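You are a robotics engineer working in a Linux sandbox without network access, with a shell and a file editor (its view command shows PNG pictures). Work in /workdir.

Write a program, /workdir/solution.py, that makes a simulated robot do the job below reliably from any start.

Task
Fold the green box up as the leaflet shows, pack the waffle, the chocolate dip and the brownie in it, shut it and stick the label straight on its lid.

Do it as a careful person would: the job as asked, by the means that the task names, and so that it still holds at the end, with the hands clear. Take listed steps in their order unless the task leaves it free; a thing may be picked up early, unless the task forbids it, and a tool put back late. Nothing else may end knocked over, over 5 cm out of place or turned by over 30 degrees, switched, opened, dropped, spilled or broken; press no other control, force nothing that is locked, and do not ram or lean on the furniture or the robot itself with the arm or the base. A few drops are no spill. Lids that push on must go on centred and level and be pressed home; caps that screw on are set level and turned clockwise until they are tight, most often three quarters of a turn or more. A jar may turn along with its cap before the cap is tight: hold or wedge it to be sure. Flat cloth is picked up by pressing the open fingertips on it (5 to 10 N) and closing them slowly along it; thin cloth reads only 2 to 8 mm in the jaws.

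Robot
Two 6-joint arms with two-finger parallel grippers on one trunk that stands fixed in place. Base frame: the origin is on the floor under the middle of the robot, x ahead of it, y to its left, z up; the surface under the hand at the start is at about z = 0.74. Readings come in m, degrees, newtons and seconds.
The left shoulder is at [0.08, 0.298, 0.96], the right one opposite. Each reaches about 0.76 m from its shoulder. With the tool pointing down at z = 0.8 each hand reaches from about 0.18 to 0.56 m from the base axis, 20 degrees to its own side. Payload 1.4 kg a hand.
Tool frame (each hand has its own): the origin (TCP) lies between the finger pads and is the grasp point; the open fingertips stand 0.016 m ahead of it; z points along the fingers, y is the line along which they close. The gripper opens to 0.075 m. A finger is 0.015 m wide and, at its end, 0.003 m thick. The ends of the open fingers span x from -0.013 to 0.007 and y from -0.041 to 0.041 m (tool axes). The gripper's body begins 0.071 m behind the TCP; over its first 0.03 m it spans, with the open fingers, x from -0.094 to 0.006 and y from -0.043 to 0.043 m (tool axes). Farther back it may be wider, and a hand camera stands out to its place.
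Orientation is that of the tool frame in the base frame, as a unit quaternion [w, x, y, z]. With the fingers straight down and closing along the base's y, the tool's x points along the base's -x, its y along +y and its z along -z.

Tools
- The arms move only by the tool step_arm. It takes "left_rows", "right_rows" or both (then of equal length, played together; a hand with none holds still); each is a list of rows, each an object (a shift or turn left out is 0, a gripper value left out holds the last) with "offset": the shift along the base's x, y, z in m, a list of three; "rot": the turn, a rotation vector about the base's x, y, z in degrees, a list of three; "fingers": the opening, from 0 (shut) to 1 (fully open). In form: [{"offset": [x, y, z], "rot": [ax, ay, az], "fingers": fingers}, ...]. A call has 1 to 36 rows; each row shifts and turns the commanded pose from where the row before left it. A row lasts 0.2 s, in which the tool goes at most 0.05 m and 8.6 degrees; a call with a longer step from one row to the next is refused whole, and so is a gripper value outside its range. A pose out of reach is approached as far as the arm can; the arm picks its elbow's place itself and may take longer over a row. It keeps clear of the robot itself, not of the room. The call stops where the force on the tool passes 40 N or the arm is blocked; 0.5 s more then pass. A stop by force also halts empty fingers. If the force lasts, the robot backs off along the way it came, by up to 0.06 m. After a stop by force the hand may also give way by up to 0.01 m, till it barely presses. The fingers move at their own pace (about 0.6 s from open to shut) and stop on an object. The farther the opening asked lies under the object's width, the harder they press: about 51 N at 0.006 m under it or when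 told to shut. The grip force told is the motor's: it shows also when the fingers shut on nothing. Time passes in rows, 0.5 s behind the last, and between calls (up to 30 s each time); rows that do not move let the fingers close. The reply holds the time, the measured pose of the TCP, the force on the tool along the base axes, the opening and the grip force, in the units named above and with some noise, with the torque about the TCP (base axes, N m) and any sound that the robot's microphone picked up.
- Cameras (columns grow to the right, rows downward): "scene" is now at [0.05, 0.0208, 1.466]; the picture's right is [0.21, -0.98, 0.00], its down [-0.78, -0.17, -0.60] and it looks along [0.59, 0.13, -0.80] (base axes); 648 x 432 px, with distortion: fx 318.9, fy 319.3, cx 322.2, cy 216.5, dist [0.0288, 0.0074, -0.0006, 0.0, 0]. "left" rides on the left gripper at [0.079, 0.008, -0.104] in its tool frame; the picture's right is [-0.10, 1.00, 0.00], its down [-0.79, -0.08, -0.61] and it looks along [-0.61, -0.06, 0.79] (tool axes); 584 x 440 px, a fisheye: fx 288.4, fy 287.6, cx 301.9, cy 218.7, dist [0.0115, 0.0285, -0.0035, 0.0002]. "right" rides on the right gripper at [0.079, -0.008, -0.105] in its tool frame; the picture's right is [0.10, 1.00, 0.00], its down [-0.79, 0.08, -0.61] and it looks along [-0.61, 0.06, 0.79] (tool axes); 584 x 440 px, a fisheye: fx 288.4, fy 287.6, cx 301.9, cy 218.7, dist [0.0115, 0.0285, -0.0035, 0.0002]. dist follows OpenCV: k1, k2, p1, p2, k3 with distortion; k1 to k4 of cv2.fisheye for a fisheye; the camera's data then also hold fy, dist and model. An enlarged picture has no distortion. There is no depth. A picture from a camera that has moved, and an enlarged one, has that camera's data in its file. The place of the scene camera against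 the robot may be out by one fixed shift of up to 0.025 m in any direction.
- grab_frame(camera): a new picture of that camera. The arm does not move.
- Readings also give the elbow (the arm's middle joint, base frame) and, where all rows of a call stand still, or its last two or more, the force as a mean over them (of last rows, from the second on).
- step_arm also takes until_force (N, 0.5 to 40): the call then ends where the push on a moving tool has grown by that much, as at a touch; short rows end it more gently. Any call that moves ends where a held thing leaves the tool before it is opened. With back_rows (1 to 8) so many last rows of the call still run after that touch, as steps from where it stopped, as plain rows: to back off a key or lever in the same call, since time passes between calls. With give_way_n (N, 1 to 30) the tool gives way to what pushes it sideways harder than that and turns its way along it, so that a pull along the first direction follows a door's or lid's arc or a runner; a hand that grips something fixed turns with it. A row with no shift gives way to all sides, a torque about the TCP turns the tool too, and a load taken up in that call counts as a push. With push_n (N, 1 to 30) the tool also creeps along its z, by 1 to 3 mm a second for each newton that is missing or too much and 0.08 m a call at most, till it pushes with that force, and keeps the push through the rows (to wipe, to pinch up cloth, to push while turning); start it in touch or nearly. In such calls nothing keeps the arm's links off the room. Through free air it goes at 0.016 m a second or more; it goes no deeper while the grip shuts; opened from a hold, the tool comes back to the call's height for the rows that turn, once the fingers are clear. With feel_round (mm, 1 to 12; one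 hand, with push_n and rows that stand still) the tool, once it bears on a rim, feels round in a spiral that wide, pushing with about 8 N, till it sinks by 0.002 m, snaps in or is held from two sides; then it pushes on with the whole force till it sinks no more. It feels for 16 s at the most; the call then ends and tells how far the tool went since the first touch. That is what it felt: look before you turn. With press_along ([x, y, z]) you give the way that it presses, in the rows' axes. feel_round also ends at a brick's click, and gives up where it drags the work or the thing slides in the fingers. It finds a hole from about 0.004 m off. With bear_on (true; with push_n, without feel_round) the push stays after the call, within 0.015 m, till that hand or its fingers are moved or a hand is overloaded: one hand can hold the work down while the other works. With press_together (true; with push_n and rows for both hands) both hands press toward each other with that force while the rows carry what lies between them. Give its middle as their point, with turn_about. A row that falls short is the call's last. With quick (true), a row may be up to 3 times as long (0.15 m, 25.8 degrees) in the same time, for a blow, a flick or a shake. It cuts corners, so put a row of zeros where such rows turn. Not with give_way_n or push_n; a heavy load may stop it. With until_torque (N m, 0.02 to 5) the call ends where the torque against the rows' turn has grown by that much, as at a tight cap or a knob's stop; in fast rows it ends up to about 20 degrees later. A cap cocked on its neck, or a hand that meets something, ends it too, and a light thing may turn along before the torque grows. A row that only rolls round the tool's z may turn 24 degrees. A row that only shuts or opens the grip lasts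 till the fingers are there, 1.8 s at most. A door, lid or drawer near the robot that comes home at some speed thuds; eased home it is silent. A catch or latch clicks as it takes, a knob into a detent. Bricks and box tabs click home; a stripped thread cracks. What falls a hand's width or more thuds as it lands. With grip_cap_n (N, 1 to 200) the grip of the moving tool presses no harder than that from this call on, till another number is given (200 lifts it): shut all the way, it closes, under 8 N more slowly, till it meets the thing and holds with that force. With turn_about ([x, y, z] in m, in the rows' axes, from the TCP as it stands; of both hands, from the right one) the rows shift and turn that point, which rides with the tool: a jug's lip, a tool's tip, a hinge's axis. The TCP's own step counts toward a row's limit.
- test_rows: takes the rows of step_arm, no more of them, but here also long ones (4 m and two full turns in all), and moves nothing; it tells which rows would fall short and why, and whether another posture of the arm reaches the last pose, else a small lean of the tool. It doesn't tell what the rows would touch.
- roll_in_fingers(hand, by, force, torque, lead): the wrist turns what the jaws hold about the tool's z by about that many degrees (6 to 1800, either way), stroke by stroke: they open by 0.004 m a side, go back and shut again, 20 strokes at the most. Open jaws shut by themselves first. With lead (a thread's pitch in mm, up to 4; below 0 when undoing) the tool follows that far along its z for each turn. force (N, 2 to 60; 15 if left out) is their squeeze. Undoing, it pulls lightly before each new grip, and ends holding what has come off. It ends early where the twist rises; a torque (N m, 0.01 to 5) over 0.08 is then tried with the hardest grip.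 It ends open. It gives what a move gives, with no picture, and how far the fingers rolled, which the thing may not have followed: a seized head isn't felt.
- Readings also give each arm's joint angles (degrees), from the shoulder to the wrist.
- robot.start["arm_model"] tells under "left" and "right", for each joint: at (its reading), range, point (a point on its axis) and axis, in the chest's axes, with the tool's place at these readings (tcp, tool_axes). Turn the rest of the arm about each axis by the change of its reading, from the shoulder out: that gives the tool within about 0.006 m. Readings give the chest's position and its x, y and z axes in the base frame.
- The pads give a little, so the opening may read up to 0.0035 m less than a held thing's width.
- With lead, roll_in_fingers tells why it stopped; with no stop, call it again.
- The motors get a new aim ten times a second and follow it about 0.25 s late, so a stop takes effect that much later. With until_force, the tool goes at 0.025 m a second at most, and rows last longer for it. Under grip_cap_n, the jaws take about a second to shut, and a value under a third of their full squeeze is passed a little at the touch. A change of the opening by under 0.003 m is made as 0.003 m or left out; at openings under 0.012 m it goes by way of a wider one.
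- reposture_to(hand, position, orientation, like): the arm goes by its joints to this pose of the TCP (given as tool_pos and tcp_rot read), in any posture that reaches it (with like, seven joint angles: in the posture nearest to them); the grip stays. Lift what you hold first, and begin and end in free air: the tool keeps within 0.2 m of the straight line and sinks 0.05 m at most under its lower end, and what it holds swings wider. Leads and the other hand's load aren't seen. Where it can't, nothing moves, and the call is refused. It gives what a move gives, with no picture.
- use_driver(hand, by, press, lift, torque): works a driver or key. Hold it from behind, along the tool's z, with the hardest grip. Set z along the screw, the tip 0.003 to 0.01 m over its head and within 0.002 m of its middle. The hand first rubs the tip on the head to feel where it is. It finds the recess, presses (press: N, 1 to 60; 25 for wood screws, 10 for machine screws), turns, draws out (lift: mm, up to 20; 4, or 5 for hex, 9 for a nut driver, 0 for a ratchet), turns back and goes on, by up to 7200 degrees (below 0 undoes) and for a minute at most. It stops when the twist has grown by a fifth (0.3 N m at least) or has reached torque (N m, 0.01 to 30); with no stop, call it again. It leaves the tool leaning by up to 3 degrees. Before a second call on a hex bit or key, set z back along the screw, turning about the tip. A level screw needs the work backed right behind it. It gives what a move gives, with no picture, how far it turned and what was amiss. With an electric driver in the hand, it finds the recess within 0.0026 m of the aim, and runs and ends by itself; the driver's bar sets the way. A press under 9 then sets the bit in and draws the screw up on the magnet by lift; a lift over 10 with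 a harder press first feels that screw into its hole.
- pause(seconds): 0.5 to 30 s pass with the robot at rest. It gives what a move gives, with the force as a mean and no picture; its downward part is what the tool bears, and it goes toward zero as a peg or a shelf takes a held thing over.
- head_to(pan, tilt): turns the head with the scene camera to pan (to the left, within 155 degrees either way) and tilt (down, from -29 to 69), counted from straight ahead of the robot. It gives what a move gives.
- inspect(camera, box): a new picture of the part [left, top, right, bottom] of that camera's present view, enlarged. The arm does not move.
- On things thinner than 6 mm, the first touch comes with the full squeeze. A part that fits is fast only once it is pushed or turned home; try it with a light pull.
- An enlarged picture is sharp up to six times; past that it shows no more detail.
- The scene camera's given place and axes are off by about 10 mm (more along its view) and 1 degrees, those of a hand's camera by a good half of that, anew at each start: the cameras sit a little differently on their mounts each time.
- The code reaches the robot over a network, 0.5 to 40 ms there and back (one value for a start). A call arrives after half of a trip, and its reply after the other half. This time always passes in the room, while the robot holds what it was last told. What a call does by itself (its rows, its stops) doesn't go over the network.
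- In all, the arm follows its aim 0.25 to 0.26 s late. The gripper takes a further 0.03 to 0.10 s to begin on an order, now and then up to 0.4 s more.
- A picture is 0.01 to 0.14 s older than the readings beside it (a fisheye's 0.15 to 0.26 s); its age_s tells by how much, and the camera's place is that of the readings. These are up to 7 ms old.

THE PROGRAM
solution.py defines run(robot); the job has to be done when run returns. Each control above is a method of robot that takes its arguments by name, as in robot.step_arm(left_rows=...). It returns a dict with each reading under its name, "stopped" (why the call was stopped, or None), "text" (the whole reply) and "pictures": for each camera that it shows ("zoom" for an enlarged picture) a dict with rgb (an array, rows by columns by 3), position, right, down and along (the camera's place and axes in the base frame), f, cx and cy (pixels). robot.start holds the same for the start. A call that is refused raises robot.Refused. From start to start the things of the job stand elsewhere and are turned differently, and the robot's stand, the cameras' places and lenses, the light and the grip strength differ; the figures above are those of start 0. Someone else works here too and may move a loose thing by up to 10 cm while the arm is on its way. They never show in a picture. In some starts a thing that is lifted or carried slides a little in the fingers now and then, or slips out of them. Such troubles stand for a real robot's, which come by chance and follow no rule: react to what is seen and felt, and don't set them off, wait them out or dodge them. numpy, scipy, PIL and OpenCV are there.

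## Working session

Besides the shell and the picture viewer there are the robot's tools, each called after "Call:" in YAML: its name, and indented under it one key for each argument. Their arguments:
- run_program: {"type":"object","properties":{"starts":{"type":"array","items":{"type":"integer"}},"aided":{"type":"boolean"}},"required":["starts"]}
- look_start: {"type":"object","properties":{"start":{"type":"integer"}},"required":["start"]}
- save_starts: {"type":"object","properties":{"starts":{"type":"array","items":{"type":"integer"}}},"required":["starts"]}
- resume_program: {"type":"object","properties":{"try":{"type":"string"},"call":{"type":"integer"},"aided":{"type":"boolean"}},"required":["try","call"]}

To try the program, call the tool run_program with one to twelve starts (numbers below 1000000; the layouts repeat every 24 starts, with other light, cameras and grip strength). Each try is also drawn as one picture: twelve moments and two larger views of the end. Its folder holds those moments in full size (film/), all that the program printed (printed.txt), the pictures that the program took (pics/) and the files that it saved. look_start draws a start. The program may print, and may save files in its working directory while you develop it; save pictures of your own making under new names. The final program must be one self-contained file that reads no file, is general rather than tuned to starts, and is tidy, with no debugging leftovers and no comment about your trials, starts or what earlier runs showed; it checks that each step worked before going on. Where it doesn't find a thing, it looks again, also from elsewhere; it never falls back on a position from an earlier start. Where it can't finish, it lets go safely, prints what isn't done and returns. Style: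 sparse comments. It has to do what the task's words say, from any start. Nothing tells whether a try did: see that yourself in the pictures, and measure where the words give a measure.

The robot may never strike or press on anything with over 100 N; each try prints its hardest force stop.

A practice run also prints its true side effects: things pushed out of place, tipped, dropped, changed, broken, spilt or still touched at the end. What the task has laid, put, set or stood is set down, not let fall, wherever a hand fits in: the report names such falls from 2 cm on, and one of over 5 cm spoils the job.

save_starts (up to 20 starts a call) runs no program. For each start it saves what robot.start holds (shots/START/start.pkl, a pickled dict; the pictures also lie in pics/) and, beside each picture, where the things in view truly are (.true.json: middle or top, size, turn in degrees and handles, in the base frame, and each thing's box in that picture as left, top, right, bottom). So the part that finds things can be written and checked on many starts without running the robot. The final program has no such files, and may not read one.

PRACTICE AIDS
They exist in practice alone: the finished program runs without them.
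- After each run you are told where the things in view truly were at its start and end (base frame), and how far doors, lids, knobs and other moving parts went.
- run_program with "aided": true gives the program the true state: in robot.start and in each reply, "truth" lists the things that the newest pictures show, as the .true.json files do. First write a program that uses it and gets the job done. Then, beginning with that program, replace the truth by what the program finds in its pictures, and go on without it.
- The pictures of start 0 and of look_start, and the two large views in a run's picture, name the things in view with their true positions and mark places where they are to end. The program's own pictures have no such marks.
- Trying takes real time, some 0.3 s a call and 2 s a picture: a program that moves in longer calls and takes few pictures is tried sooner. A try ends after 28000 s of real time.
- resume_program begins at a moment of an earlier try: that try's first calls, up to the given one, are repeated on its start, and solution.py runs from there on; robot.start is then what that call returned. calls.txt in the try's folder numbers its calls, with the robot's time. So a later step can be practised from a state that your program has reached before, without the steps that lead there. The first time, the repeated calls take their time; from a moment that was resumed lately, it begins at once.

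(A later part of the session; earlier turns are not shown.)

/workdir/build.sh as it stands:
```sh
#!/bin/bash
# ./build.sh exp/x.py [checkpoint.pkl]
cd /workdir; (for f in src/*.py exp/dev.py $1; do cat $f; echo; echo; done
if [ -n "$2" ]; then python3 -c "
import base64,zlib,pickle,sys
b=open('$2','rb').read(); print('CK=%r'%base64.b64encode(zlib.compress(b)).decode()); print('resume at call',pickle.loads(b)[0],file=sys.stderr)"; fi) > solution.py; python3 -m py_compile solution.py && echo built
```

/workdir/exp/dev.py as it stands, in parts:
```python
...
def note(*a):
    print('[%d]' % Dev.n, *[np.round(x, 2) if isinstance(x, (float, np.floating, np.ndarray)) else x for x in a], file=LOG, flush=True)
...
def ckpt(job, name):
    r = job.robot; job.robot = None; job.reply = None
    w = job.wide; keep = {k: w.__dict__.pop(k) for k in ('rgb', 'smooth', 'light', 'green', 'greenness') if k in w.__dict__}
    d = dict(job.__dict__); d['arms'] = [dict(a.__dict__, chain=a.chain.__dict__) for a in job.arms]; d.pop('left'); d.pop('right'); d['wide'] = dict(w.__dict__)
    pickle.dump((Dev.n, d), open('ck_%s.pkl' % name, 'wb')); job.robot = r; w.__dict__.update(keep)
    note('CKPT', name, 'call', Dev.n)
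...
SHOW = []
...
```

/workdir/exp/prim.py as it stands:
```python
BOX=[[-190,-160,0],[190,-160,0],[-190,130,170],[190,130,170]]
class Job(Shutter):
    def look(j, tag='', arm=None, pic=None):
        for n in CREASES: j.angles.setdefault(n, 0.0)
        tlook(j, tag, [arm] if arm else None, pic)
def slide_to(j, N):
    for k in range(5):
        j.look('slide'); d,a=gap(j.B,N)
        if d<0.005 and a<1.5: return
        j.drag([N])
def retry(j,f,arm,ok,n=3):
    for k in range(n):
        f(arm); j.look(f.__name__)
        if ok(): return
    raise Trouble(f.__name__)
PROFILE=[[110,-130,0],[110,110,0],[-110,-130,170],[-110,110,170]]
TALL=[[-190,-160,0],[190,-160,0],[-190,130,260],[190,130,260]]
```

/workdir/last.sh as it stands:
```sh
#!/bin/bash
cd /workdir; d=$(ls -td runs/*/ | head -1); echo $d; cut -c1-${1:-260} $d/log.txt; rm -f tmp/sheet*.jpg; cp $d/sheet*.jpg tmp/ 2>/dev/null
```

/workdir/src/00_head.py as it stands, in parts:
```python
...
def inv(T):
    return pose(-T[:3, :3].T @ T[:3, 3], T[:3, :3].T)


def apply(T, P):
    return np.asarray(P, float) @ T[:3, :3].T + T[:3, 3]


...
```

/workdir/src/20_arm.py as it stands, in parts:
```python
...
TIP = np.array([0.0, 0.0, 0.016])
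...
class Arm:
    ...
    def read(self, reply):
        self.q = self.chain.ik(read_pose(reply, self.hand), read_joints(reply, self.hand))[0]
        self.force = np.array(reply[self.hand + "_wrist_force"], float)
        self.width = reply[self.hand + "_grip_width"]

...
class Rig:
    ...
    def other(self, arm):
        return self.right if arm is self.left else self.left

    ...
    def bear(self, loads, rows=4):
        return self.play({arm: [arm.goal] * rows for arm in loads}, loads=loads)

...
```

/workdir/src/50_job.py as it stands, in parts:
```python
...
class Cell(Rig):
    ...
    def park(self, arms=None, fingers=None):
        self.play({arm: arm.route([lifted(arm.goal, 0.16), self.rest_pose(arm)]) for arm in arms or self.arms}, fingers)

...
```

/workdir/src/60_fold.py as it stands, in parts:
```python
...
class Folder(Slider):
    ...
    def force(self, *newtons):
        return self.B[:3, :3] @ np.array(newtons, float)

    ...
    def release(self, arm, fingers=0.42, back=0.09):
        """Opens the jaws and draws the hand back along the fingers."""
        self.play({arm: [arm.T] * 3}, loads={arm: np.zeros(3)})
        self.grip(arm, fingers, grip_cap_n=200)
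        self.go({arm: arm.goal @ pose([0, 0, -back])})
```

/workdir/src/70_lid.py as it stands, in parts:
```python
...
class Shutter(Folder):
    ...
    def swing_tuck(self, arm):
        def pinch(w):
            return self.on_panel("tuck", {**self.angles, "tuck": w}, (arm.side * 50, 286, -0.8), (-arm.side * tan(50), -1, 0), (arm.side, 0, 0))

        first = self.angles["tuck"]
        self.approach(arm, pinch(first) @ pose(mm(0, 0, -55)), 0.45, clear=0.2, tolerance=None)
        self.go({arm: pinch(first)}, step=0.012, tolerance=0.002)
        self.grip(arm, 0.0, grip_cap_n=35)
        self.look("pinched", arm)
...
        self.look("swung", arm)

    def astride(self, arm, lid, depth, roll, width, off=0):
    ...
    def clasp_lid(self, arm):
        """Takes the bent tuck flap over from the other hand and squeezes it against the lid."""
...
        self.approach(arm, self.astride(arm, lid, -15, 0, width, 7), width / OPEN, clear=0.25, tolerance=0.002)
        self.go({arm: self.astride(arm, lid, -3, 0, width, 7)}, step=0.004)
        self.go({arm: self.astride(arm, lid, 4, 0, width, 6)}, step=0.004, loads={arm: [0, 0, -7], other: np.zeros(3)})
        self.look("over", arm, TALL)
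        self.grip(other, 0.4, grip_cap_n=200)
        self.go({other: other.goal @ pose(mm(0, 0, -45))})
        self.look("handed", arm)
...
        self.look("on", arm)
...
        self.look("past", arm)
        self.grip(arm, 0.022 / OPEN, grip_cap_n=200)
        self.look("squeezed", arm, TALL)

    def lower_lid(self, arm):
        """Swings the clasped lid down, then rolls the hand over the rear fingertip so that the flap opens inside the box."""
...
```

```bash
cd /workdir && ./last.sh 200
```

```text
runs/059_start0/
[264]  box [0.427, 0.072, 0.741] -92 tilt 0 |  
[272] TEXT ["left hand out of reach, approached as far as the arm can: row 4 (row 4: the arm would meet the robot's body; short by 0.004 m and 1.0 degrees)"]
[277] held box [0.429, 0.016, 0.742] -90 tilt 0 | lid=-1 l tip [-98.4 -22.8  43.6] err [-1.   0.5 -0.7] F [ 0.  4. 15.] w9
[281] pinched box [0.429, 0.016, 0.741] -90 tilt 0 |  r tip [120.8  61.3 130.6] err [-0.3 -3.6 -3.7] F [ 1. -2.  2.] w2
[283] swung box [0.432, 0.018, 0.741] -89 tilt 0 | lid=-1 wR=104 r tip [ 86.1  34.5 135. ] err [-1.5  2.4 -0.2] F [ 3. -2. -1.] w2
[287] sw box [0.432, 0.018, 0.742] -89 tilt 0 | wR=52 r tip [125.5   9.3 177.1] err [-4.5  6.9  9.3] F [-0.  2.  0.] w33
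[291] past box [0.432, 0.018, 0.743] -89 tilt 1 | lid=-3 wR=135 r tip [ 63.7  63.7 134.9] err [-4.3 -4.7  0.7] F [ 3. -6. -2.] w68
[294] squeezed box [0.432, 0.018, 0.742] -89 tilt 0 | lid=-3 tuck=1 wR=162 r tip [ 67.4  57.5 128. ] err [ 1.4 -3.2 -6.5] F [1. 1. 0.] w12
[297] wingR box [0.432, 0.018, 0.742] -89 tilt 0 | wR=90 r tip [150.8  35.1 135.7] err [0.7 2.1 0.4] F [-1. -4. -0.] w75
[303] x box [0.43, 0.013, 0.741] -89 tilt 0 |  
[303] CKPT wingR call 303
[309] held box [0.429, 0.016, 0.742] -89 tilt 0 | lid=-1 wR=89 r tip [ 99.5 -20.1  44.4] err [-2.9  0.2  0.2] F [ 0. -1. 20.] w9
[317] pinched box [0.429, 0.016, 0.742] -89 tilt 0 | wL=-1 wR=89 l tip [-120.2   63.9  138.1] err [ 0.5 -0.7  3.7] F [-1.  1.  1.] w2
[319] swung box [0.432, 0.015, 0.741] -90 tilt 0 | lid=1 tuck=1 wL=104 wR=89 l tip [-86.2  37.1 139.3] err [0.8 5.7 4.2] F [-2. -3.  2.] w2
[323] sw box [0.432, 0.015, 0.742] -90 tilt 0 | lid=1 tuck=1 wL=52 wR=89 l tip [-128.4   10.8  179. ] err [ 1.4 11.3 12.8] F [1. 2. 1.] w33
[331] past box [0.432, 0.015, 0.743] -90 tilt 1 | lid=-2 tuck=1 wL=126 wR=89 l tip [-67.7  61.  135.6] err [ 0.3 -5.3  1.2] F [-2.  4. -0.] w68
[334] squeezed box [0.432, 0.015, 0.742] -90 tilt 0 | tuck=1 wL=162 wR=89 l tip [-71.1  57.9 133.1] err [-5.1 -0.7 -1.3] F [ 0.  2. -2.] w10
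[337] wingL box [0.432, 0.015, 0.742] -90 tilt 0 | wL=87 wR=89 l tip [-151.7   37.8  138.2] err [-1.8  7.3  4. ] F [ 2. -5.  0.] w75
[337] CKPT wings call 337
[345] pinched box [0.432, 0.015, 0.742] -90 tilt 0 | lid=-2 tuck=3 wL=87 wR=89 l tip [-48.7  66.4 226.2] err [1.5 2.2 1.8] F [0. 3. 2.] w2
[347] swung box [0.432, 0.015, 0.741] -90 tilt 0 | lid=-4 tuck=86 wL=87 wR=89 l tip [-52.   35.3 192.9] err [-2.   4.4 -1.3] F [-0. -0.  4.] w2
[351] rel box [0.433, 0.015, 0.747] -90 tilt 5 | lid=1 tuck=84 wL=87 wR=89 l tip [-52.2  34.2 192.9] err [-2.2  4.2 -1.3] F [-0. -0.  5.] w2
[351] CKPT swung call 351
[359] over box [0.434, 0.016, 0.747] -90 tilt 5 | lid=2 tuck=86 wL=87 wR=89 r tip [ 20.   49.3 196.6] err [ 0.   0.7 12.8] F [ 1.  3. 15.] w53
[362] handed box [0.436, 0.014, 0.748] -89 tilt 6 | lid=3 tuck=94 wL=87 wR=89 r tip [ 21.3  48.4 188.5] err [0.8 2.7 4.7] F [ 2. -2.  8.] w53
[364] on box [0.437, 0.014, 0.754] -89 tilt 12 | lid=3 tuck=106 wL=87 wR=89 r tip [ 22.1  62.6 182.3] err [ 2.2 22.6  9.9] F [-0.  4. 10.] w53
[366] past box [0.438, 0.015, 0.758] -89 tilt 15 | lid=3 tuck=114 wL=87 wR=89 r tip [ 21.9  73.3 176.2] err [ 1.7 36.2 20.8] F [-0.  4. 10.] w53
[368] squeezed box [0.438, 0.015, 0.758] -89 tilt 16 | lid=4 tuck=115 wL=87 wR=89 r tip [ 21.9  75.1 177.3] err [ 1.7 38.  21.9] F [-0.  3. 11.] w22
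[369] CKPT clasped call 369
[369] CKPT end call 369
```

```bash
cd /workdir && python3 - <<'E'
s=open('src/70_lid.py').read()
s=s.replace('''loads={arm: self.force(0, 2, -2)})
        self.look("swung", arm)
''','''loads={arm: self.force(0, 1, -2)})
        self.bear({arm: self.force(0, -0.5, -3)}, 2)
        self.look("swung", arm)
''')
s=s.replace('''        other, lid, width = self.other(arm), self.angles["lid"], 0.053
''','''        other, width = self.other(arm), 0.053
        lid = np.degrees((61.6 - 37 - 1000 * apply(inv(self.B) @ other.T, TIP)[1]) / 119.4)
        note('lid felt', lid)
''')
s=s.replace('self.force(0, 1.5, -8)','self.force(0, 0.5, -8)').replace('self.force(0, 1, -8)','self.force(0, 0, -8)')
open('src/70_lid.py','w').write(s)
E
cat > exp/h2.py <<'E'
SHOW+='lid tuck wL wR'.split()
def experiment(j):
    L,R=j.arms; A=j.angles; j.look()
    j.swing_tuck(L); j.release(R); j.look('rel',L); ckpt(j,'swung')
    j.clasp_lid(R); j.park([L]); ckpt(j,'clasped')
    if A['tuck']<130: return
    j.lower_lid(R); j.park(); j.look('end',None,TALL)
E
./build.sh "exp/prim.py exp/h2.py" runs/059_start0/ck_wings.pkl
```

```text
builtresume at call 337
```

Call:
resume_program:
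  try: "runs/059_start0"
  call: 337
  aided: true

```text
start 0: the program ran to its end; ended at 601 s after 59 calls; force stops 0; side effects: none; picture: runs/060_start0/film.png
truly, at the start (base frame, m): green box middle [0.432, 0.085, 0.741], turned -76.0 degrees; waffle middle [0.457, 0.403, 0.749], turned 129.0 degrees; green box inside top [0.435, 0.086, 0.743], turned -76.0 degrees; chocolate dip middle [0.32, 0.573, 0.748], turned -28.0 degrees; brownie middle [0.336, 0.398, 0.748], turned 170.0 degrees; label middle [0.402, -0.283, 0.815], turned -84.0 degrees; label feeder middle [0.439, -0.279, 0.777], turned -84.0 degrees; green box left inner wall middle [0.379, 0.29, 0.741], turned to 0.0 degrees (shut 90.0, open 0.0); green box left front ear middle [0.309, 0.185, 0.741], turned to -0.0 degrees (shut 90.0, open 0.0); green box left wall top middle [0.388, 0.255, 0.741], turned to 0.0 degrees (shut 90.0, open 0.0); green box left outer wall middle [0.397, 0.219, 0.741], turned to 0.0 degrees (shut 90.0, open 0.0); green box left back ear middle [0.491, 0.233, 0.741], turned to 0.0 degrees (shut 90.0, open 0.0); green box front wall middle [0.339, 0.062, 0.741], turned to 0.0 degrees (shut 90.0, open 0.0); green box right inner wall middle [0.485, -0.119, 0.741], turned to 0.0 degrees (shut 90.0, open 0.0); green box back wall middle [0.524, 0.109, 0.741], turned to -0.0 degrees (shut 90.0, open 0.0); green box right front ear middle [0.372, -0.062, 0.741], turned to -0.0 degrees (shut 90.0, open 0.0)
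truly, at the end (base frame, m): green box middle [0.29, -0.003, 0.741], turned -86.0 degrees; waffle middle [0.457, 0.403, 0.749], turned 129.0 degrees; green box inside top [0.294, -0.003, 0.743], turned -86.0 degrees; chocolate dip middle [0.32, 0.573, 0.748], turned -28.0 degrees; brownie middle [0.336, 0.398, 0.748], turned 170.0 degrees; label middle [0.402, -0.283, 0.815], turned -84.0 degrees; label feeder middle [0.439, -0.279, 0.777], turned -84.0 degrees; green box right lid wing middle [0.296, -0.096, 0.834], turned to 89.0 degrees (shut 90.0, open 0.0); green box right wall top middle [0.297, -0.103, 0.81], turned to 80.8 degrees (shut 90.0, open 0.0); green box right outer wall middle [0.297, -0.106, 0.776], turned to 89.7 degrees (shut 90.0, open 0.0); green box left lid wing middle [0.284, 0.089, 0.834], turned to 88.1 degrees (shut 90.0, open 0.0); green box left wall top middle [0.283, 0.097, 0.81], turned to 79.7 degrees (shut 90.0, open 0.0); green box right inner wall middle [0.297, -0.099, 0.777], turned to 98.6 degrees (shut 90.0, open 0.0); green box left outer wall middle [0.283, 0.1, 0.776], turned to 89.7 degrees (shut 90.0, open 0.0); green box left inner wall middle [0.284, 0.093, 0.777], turned to 99.6 degrees (shut 90.0, open 0.0)
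truly, parts that move: green box left inner wall turns from 90 (shut) to 0 (open) degrees: 0 at the start, 0 to 100.9 on the way, 99.6 at the end; green box left front ear turns from 90 (shut) to 0 (open) degrees: -0 at the start, -0 to -0 on the way, -0 at the end; green box left wall top turns from 90 (shut) to 0 (open) degrees: 0 at the start, 0 to 80.6 on the way, 79.7 at the end; green box left outer wall turns from 90 (shut) to 0 (open) degrees: 0 at the start, 0 to 90.3 on the way, 89.7 at the end; green box left back ear turns from 90 (shut) to 0 (open) degrees: 0 at the start, 0 to 90 on the way, 89.6 at the end; green box front wall turns from 90 (shut) to 0 (open) degrees: 0 at the start, 0 to 89.5 on the way, 89.4 at the end; green box right inner wall turns from 90 (shut) to 0 (open) degrees: 0 at the start, 0 to 100.2 on the way, 98.6 at the end; green box back wall turns from 90 (shut) to 0 (open) degrees: -0 at the start, -0 to 91.1 on the way, 90.9 at the end
```

```bash
cd /workdir && ./last.sh 200
```

```text
runs/060_start0/
[338]  box [0.432, 0.015, 0.742] -90 tilt 0 | wL=87 wR=89 
[346] pinched box [0.432, 0.015, 0.742] -90 tilt 0 | lid=-1 tuck=2 wL=87 wR=89 l tip [-49.   66.8 225.9] err [0.7 2.3 1.5] F [2. 2. 1.] w2
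[349] swung box [0.432, 0.015, 0.741] -90 tilt 0 | lid=-3 tuck=86 wL=87 wR=89 l tip [-50.1  31.8 193.8] err [-0.1  2.2 -0.1] F [-1. -1.  6.] w2
[353] rel box [0.433, 0.015, 0.746] -90 tilt 4 | lid=1 tuck=85 wL=87 wR=89 l tip [-50.3  30.8 193.7] err [-0.1  1.9 -0.2] F [-1. -0.  5.] w2
[353] CKPT swung call 353
[353] lid felt -2.99
[361] over box [0.433, 0.015, 0.746] -90 tilt 4 | lid=2 tuck=85 wL=87 wR=89 r tip [ 17.4  60.7 192.8] err [-2.6  4.2  8.1] F [-1.  4. 11.] w53
[364] handed box [0.44, 0.012, 0.742] -89 tilt 0 | lid=3 tuck=89 wL=87 wR=89 r tip [ 18.8  42.7 184.3] err [ 1.4 -6.1 -0.4] F [-0. -1.  4.] w53
[366] on box [0.441, 0.01, 0.741] -89 tilt 0 | lid=10 tuck=127 wL=87 wR=89 r tip [ 23.4  29.4 145.3] err [  5.2 -16.9 -28.4] F [-3.  5.  5.] w53
[368] past box [0.441, 0.009, 0.741] -89 tilt 0 | lid=5 tuck=130 wL=87 wR=89 r tip [ 26.7  28.6 129.6] err [  7.7 -10.6 -26.7] F [-2.  5.  2.] w53
[370] squeezed box [0.408, 0.003, 0.748] -89 tilt 5 | lid=-2 tuck=163 wL=87 wR=89 r tip [ 31.9  27.9 123.2] err [ 12.9 -11.2 -33.1] F [-0.  2. -0.] w20
[371] CKPT clasped call 371
[374] lid 15 box [0.38, -0.013, 0.741] -88 tilt 0 | lid=12 tuck=163 wL=87 wR=89 r tip [ 26.3  37.8 119.3] err [ 20.1 -20.  -26.7] F [-0.  2.  7.] w21
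[376] lid 30 box [0.351, -0.026, 0.741] -85 tilt 0 | lid=28 tuck=163 wL=87 wR=89 r tip [ 26.   22.8 113.4] err [ 16.  -15.8 -21.6] F [0. 1. 8.] w21
[378] lid 45 box [0.324, -0.034, 0.741] -81 tilt 0 | lid=44 tuck=163 wL=88 wR=89 r tip [ 26.4  10.1 104. ] err [ 11.  -10.3 -15.7] F [-2.  3.  4.] w21
[380] lid 58 box [0.306, -0.041, 0.741] -80 tilt 0 | lid=71 tuck=165 wL=89 wR=89 r tip [27.6 -3.3 84.6] err [ 11.4  -6.1 -18.8] F [1. 3. 6.] w21
[382] roll 62 box [0.285, -0.044, 0.741] -83 tilt 0 | lid=63 tuck=154 wL=89 wR=89 r tip [ 26.7 -27.4  89.2] err [ 6.7 -1.6 -6.5] F [0. 1. 1.] w32
[384] roll 68 box [0.267, -0.047, 0.741] -86 tilt 0 | lid=64 tuck=144 wL=89 wR=89 r tip [ 27.7 -31.7  88.6] err [ 7.7  5.4 -0.4] F [1. 2. 4.] w44
[385] TEXT ["right hand out of reach, approached as far as the arm can: row 2 (row 2: the arm would meet the robot's body; short by 0.003 m and 2.0 degrees)"]
[386] roll 71 box [0.264, -0.047, 0.741] -86 tilt 0 | lid=64 tuck=142 wL=89 wR=89 r tip [ 26.3 -17.2  89.4] err [ 6.3 24.6 -0. ] F [0. 1. 3.] w45
[387] TEXT ["right hand out of reach, approached as far as the arm can: row 1 (row 1: the arm would meet the robot's body; short by 0.006 m and 4.0 degrees)"]
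[388] roll 77 box [0.263, -0.045, 0.741] -86 tilt 0 | lid=68 tuck=135 wL=89 wR=89 r tip [ 25.7 -19.7  87.8] err [ 5.7 31.3  1.5] F [-1.  1.  4.] w51
[389] TEXT ["right hand out of reach, approached as far as the arm can: row 1 (row 1: the arm would meet the robot's body; short by 0.016 m and 2.0 degrees)"]
[390] roll 91 box [0.263, -0.045, 0.742] -86 tilt 0 | lid=67 tuck=121 wL=89 wR=89 r tip [ 29.3 -21.6  86.3] err [ 9.3 35.5 20.3] F [-0.  1.  4.] w62
[392] pressed box [0.249, -0.069, 0.741] -86 tilt 0 | lid=80 tuck=117 wL=89 wR=89 r tip [ 28.1 -26.1  78.6] err [31.1 15.1 12.6] F [-3.  2.  5.] w62
[396] end box [0.29, -0.003, 0.741] -86 tilt 0 | wL=88 wR=89 
[396] CKPT end call 396
```

```bash
cd /workdir && wc -l src/*.py exp/*.py && cat src/70_lid.py
```

```text
  125 src/00_head.py
  142 src/10_model.py
  267 src/20_arm.py
  127 src/30_calib.py
   98 src/50_job.py
   36 src/55_slide.py
  236 src/60_fold.py
  116 src/70_lid.py
   32 exp/calib.py
  101 exp/dev.py
   15 exp/e1.py
   17 exp/e10.py
   17 exp/e11.py
   27 exp/e12.py
   12 exp/e13.py
    4 exp/e14.py
    4 exp/e15.py
   18 exp/e2.py
   13 exp/e3.py
   26 exp/e4.py
   27 exp/e5.py
   34 exp/e6.py
   30 exp/e7.py
   28 exp/e8.py
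   34 exp/e9.py
   22 exp/f1.py
   16 exp/f2.py
   12 exp/f3.py
   24 exp/g1.py
   12 exp/h1.py
    7 exp/h2.py
   15 exp/h3.py
   42 exp/m1.py
   17 exp/prim.py
 1753 total
# ---------------------------------------------------------------- shutting the lid

class Shutter(Folder):
    def spot(self, name, point, **angles):
        """A point of a panel, in the box frame, with some creases at other angles than they are now."""
        return apply(panel_poses(np.eye(4), {**self.angles, **angles})[name], mm(*point)) * 1000

    def hold_side(self, arm):
        T = self.at((arm.side * 99.5, -22, 45), (0, tan(42), -1))
        self.approach(arm, T, 0.42, clear=0.1)
        self.grip(arm, 0.0, grip_cap_n=35)
        self.play({arm: [arm.T] * 4}, loads={arm: [0, 0, -16]})

    def swing_wing(self, arm):
        """Pinches a wing and turns it about its crease, which puts no load on the lid's hinge."""
        s, name = arm.side, "wing" + "LR"[arm.side > 0]

        def pinch(w):
            return self.on_panel(name, {**self.angles, name: w}, (s * 121, 196, -0.8), (-s * tan(55), -1, 0), (s, 0, 0))

        first = self.angles[name]
        self.approach(arm, pinch(first) @ pose(mm(0, 0, -50)), 0.45, clear=0.19, tolerance=None)
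        self.go({arm: pinch(first)}, step=0.012, tolerance=0.002)
        self.grip(arm, 0.0, grip_cap_n=35)
        self.look("pinched", arm)
        self.go({arm: [pinch(w) for w in np.linspace(first, 105, 8)[1:]]}, turn=5)
        self.look("swung", arm)
        self.go({arm: [pinch(w) for w in (90, 75, 60)]})
        self.grip(arm, 0.45, grip_cap_n=200)
        self.go({arm: arm.goal @ pose(mm(0, 0, -55))})

    def squeeze_wing(self, arm):
        """One finger pushes the wing past square; the jaws then press it flat on the lid."""
        s, holder, width = arm.side, self.other(arm), 0.068
        hold = holder.load.copy()
        lid = dict(self.angles)

        def jaws(u, ahead=-4):
            return self.on_panel("lid", lid, (s * u, 196, ahead), (-s * tan(55), -1, 0), (s, 0, 0))

        self.approach(arm, jaws(150), width / OPEN, clear=0.19, tolerance=0.002)
        for u, newtons in ((105, 1.5), (68, 2.5)):
            push = self.force(-s * newtons, 0, 0)
            self.go({arm: jaws(u)}, step=0.008, loads={arm: push, holder: hold - 0.5 * push})
        self.look("past", arm)
        self.go({arm: jaws(66, 4)}, step=0.004, loads={arm: np.zeros(3), holder: hold})
        self.grip(arm, 0.012 / OPEN, grip_cap_n=200)
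        self.look("squeezed", arm)
        self.grip(arm, 1.0)
        self.go({arm: [jaws(66, 32), jaws(150, 32)]}, step=0.012)

    def turn_box(self, arm, goal):
        """Slides the box to `goal` by the wall that this hand holds."""
        held = inv(self.B) @ arm.T
        self.play({arm: [arm.T] * 2}, loads={arm: [0, 0, -3]})
        self.go({arm: [B @ held for B in line(self.B, goal, 0.012, 5)]}, tolerance=0.003)
        self.B = arm.T @ inv(held)

    def swing_tuck(self, arm):
        def pinch(w):
            return self.on_panel("tuck", {**self.angles, "tuck": w}, (arm.side * 50, 286, -0.8), (-arm.side * tan(50), -1, 0), (arm.side, 0, 0))

        first = self.angles["tuck"]
        self.approach(arm, pinch(first) @ pose(mm(0, 0, -55)), 0.45, clear=0.2, tolerance=None)
        self.go({arm: pinch(first)}, step=0.012, tolerance=0.002)
        self.grip(arm, 0.0, grip_cap_n=35)
        self.look("pinched", arm)
        self.go({arm: [pinch(w) for w in np.linspace(first, 83, 8)[1:]]}, turn=5, loads={arm: self.force(0, 1, -2)})
        self.bear({arm: self.force(0, -0.5, -3)}, 2)
        self.look("swung", arm)

    def astride(self, arm, lid, depth, roll, width, off=0):
        """Jaws across the lid's end, the rear fingertip on the lid; roll tips the hand back from the lid's plane."""
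        s = arm.side
        hand = rx(-roll) @ np.array([[-s * tan(35), -1, 0], [s, 0, 0]]).T
        T = self.on_panel("lid", {**self.angles, "lid": lid}, (s * 20, 249.1 - depth, -CARD * 1000 - off), *hand.T)
        return T @ pose([0, width / 2 * np.sign(T[:3, 1] @ self.force(0, -1, -0.5)), 0])

    def clasp_lid(self, arm):
        """Takes the bent tuck flap over from the other hand and squeezes it against the lid."""
        other, width = self.other(arm), 0.053
        lid = np.degrees((61.6 - 37 - 1000 * apply(inv(self.B) @ other.T, TIP)[1]) / 119.4)
        note('lid felt', lid)
        self.approach(arm, self.astride(arm, lid, -15, 0, width, 7), width / OPEN, clear=0.25, tolerance=0.002)
        self.go({arm: self.astride(arm, lid, -3, 0, width, 7)}, step=0.004)
        self.go({arm: self.astride(arm, lid, 4, 0, width, 6)}, step=0.004, loads={arm: [0, 0, -7], other: np.zeros(3)})
        self.look("over", arm, TALL)
        self.grip(other, 0.4, grip_cap_n=200)
        self.go({other: other.goal @ pose(mm(0, 0, -45))})
        self.look("handed", arm)
        self.go({arm: self.astride(arm, lid, 15, 0, width, 3)}, step=0.004, loads={arm: self.force(0, 0.5, -8)})
        self.look("on", arm)
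        self.go({arm: self.astride(arm, lid, 32, 0, width)}, step=0.004, loads={arm: self.force(0, 0, -8)})
        self.look("past", arm)
        self.grip(arm, 0.022 / OPEN, grip_cap_n=200)
        self.look("squeezed", arm, TALL)

    def lower_lid(self, arm):
        """Swings the clasped lid down, then rolls the hand over the rear fingertip so that the flap opens inside the box."""
        def held(lid, roll, width):
            return self.astride(arm, lid, 36, roll, width)

        self.bear({arm: [0, 0, -10]}, 2)
        width = arm.width
        for lid in (15, 30, 45, 58):
            self.go({arm: held(lid, 0, width)}, turn=4, loads={arm: [0, 0, -np.interp(lid, [15, 58], [10, 7])]})
            self.look("lid %d" % lid, arm)
            if self.angles["lid"] < lid - 15: raise Trouble("jam")
        for lid, roll, wider, newtons in ((62, 20, 0.034, 7), (68, 42, 0.045, 8), (71, 58, 0.048, 9), (77, 77, 0.06, 11), (91, 91, 0.068, 15)):
            path = line(arm.goal, held(lid, roll, wider), 0.005, 4)
            self.play({arm: path}, np.linspace(width, wider, len(path) + 1)[1:] / OPEN, {arm: [0, 0, -newtons]})
            width = wider
            self.look("roll %d" % lid, arm, TALL)
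        self.bear({arm: [0, 0, -25]})
        self.look("pressed", arm)
        self.let_go(arm, 0.08)
```

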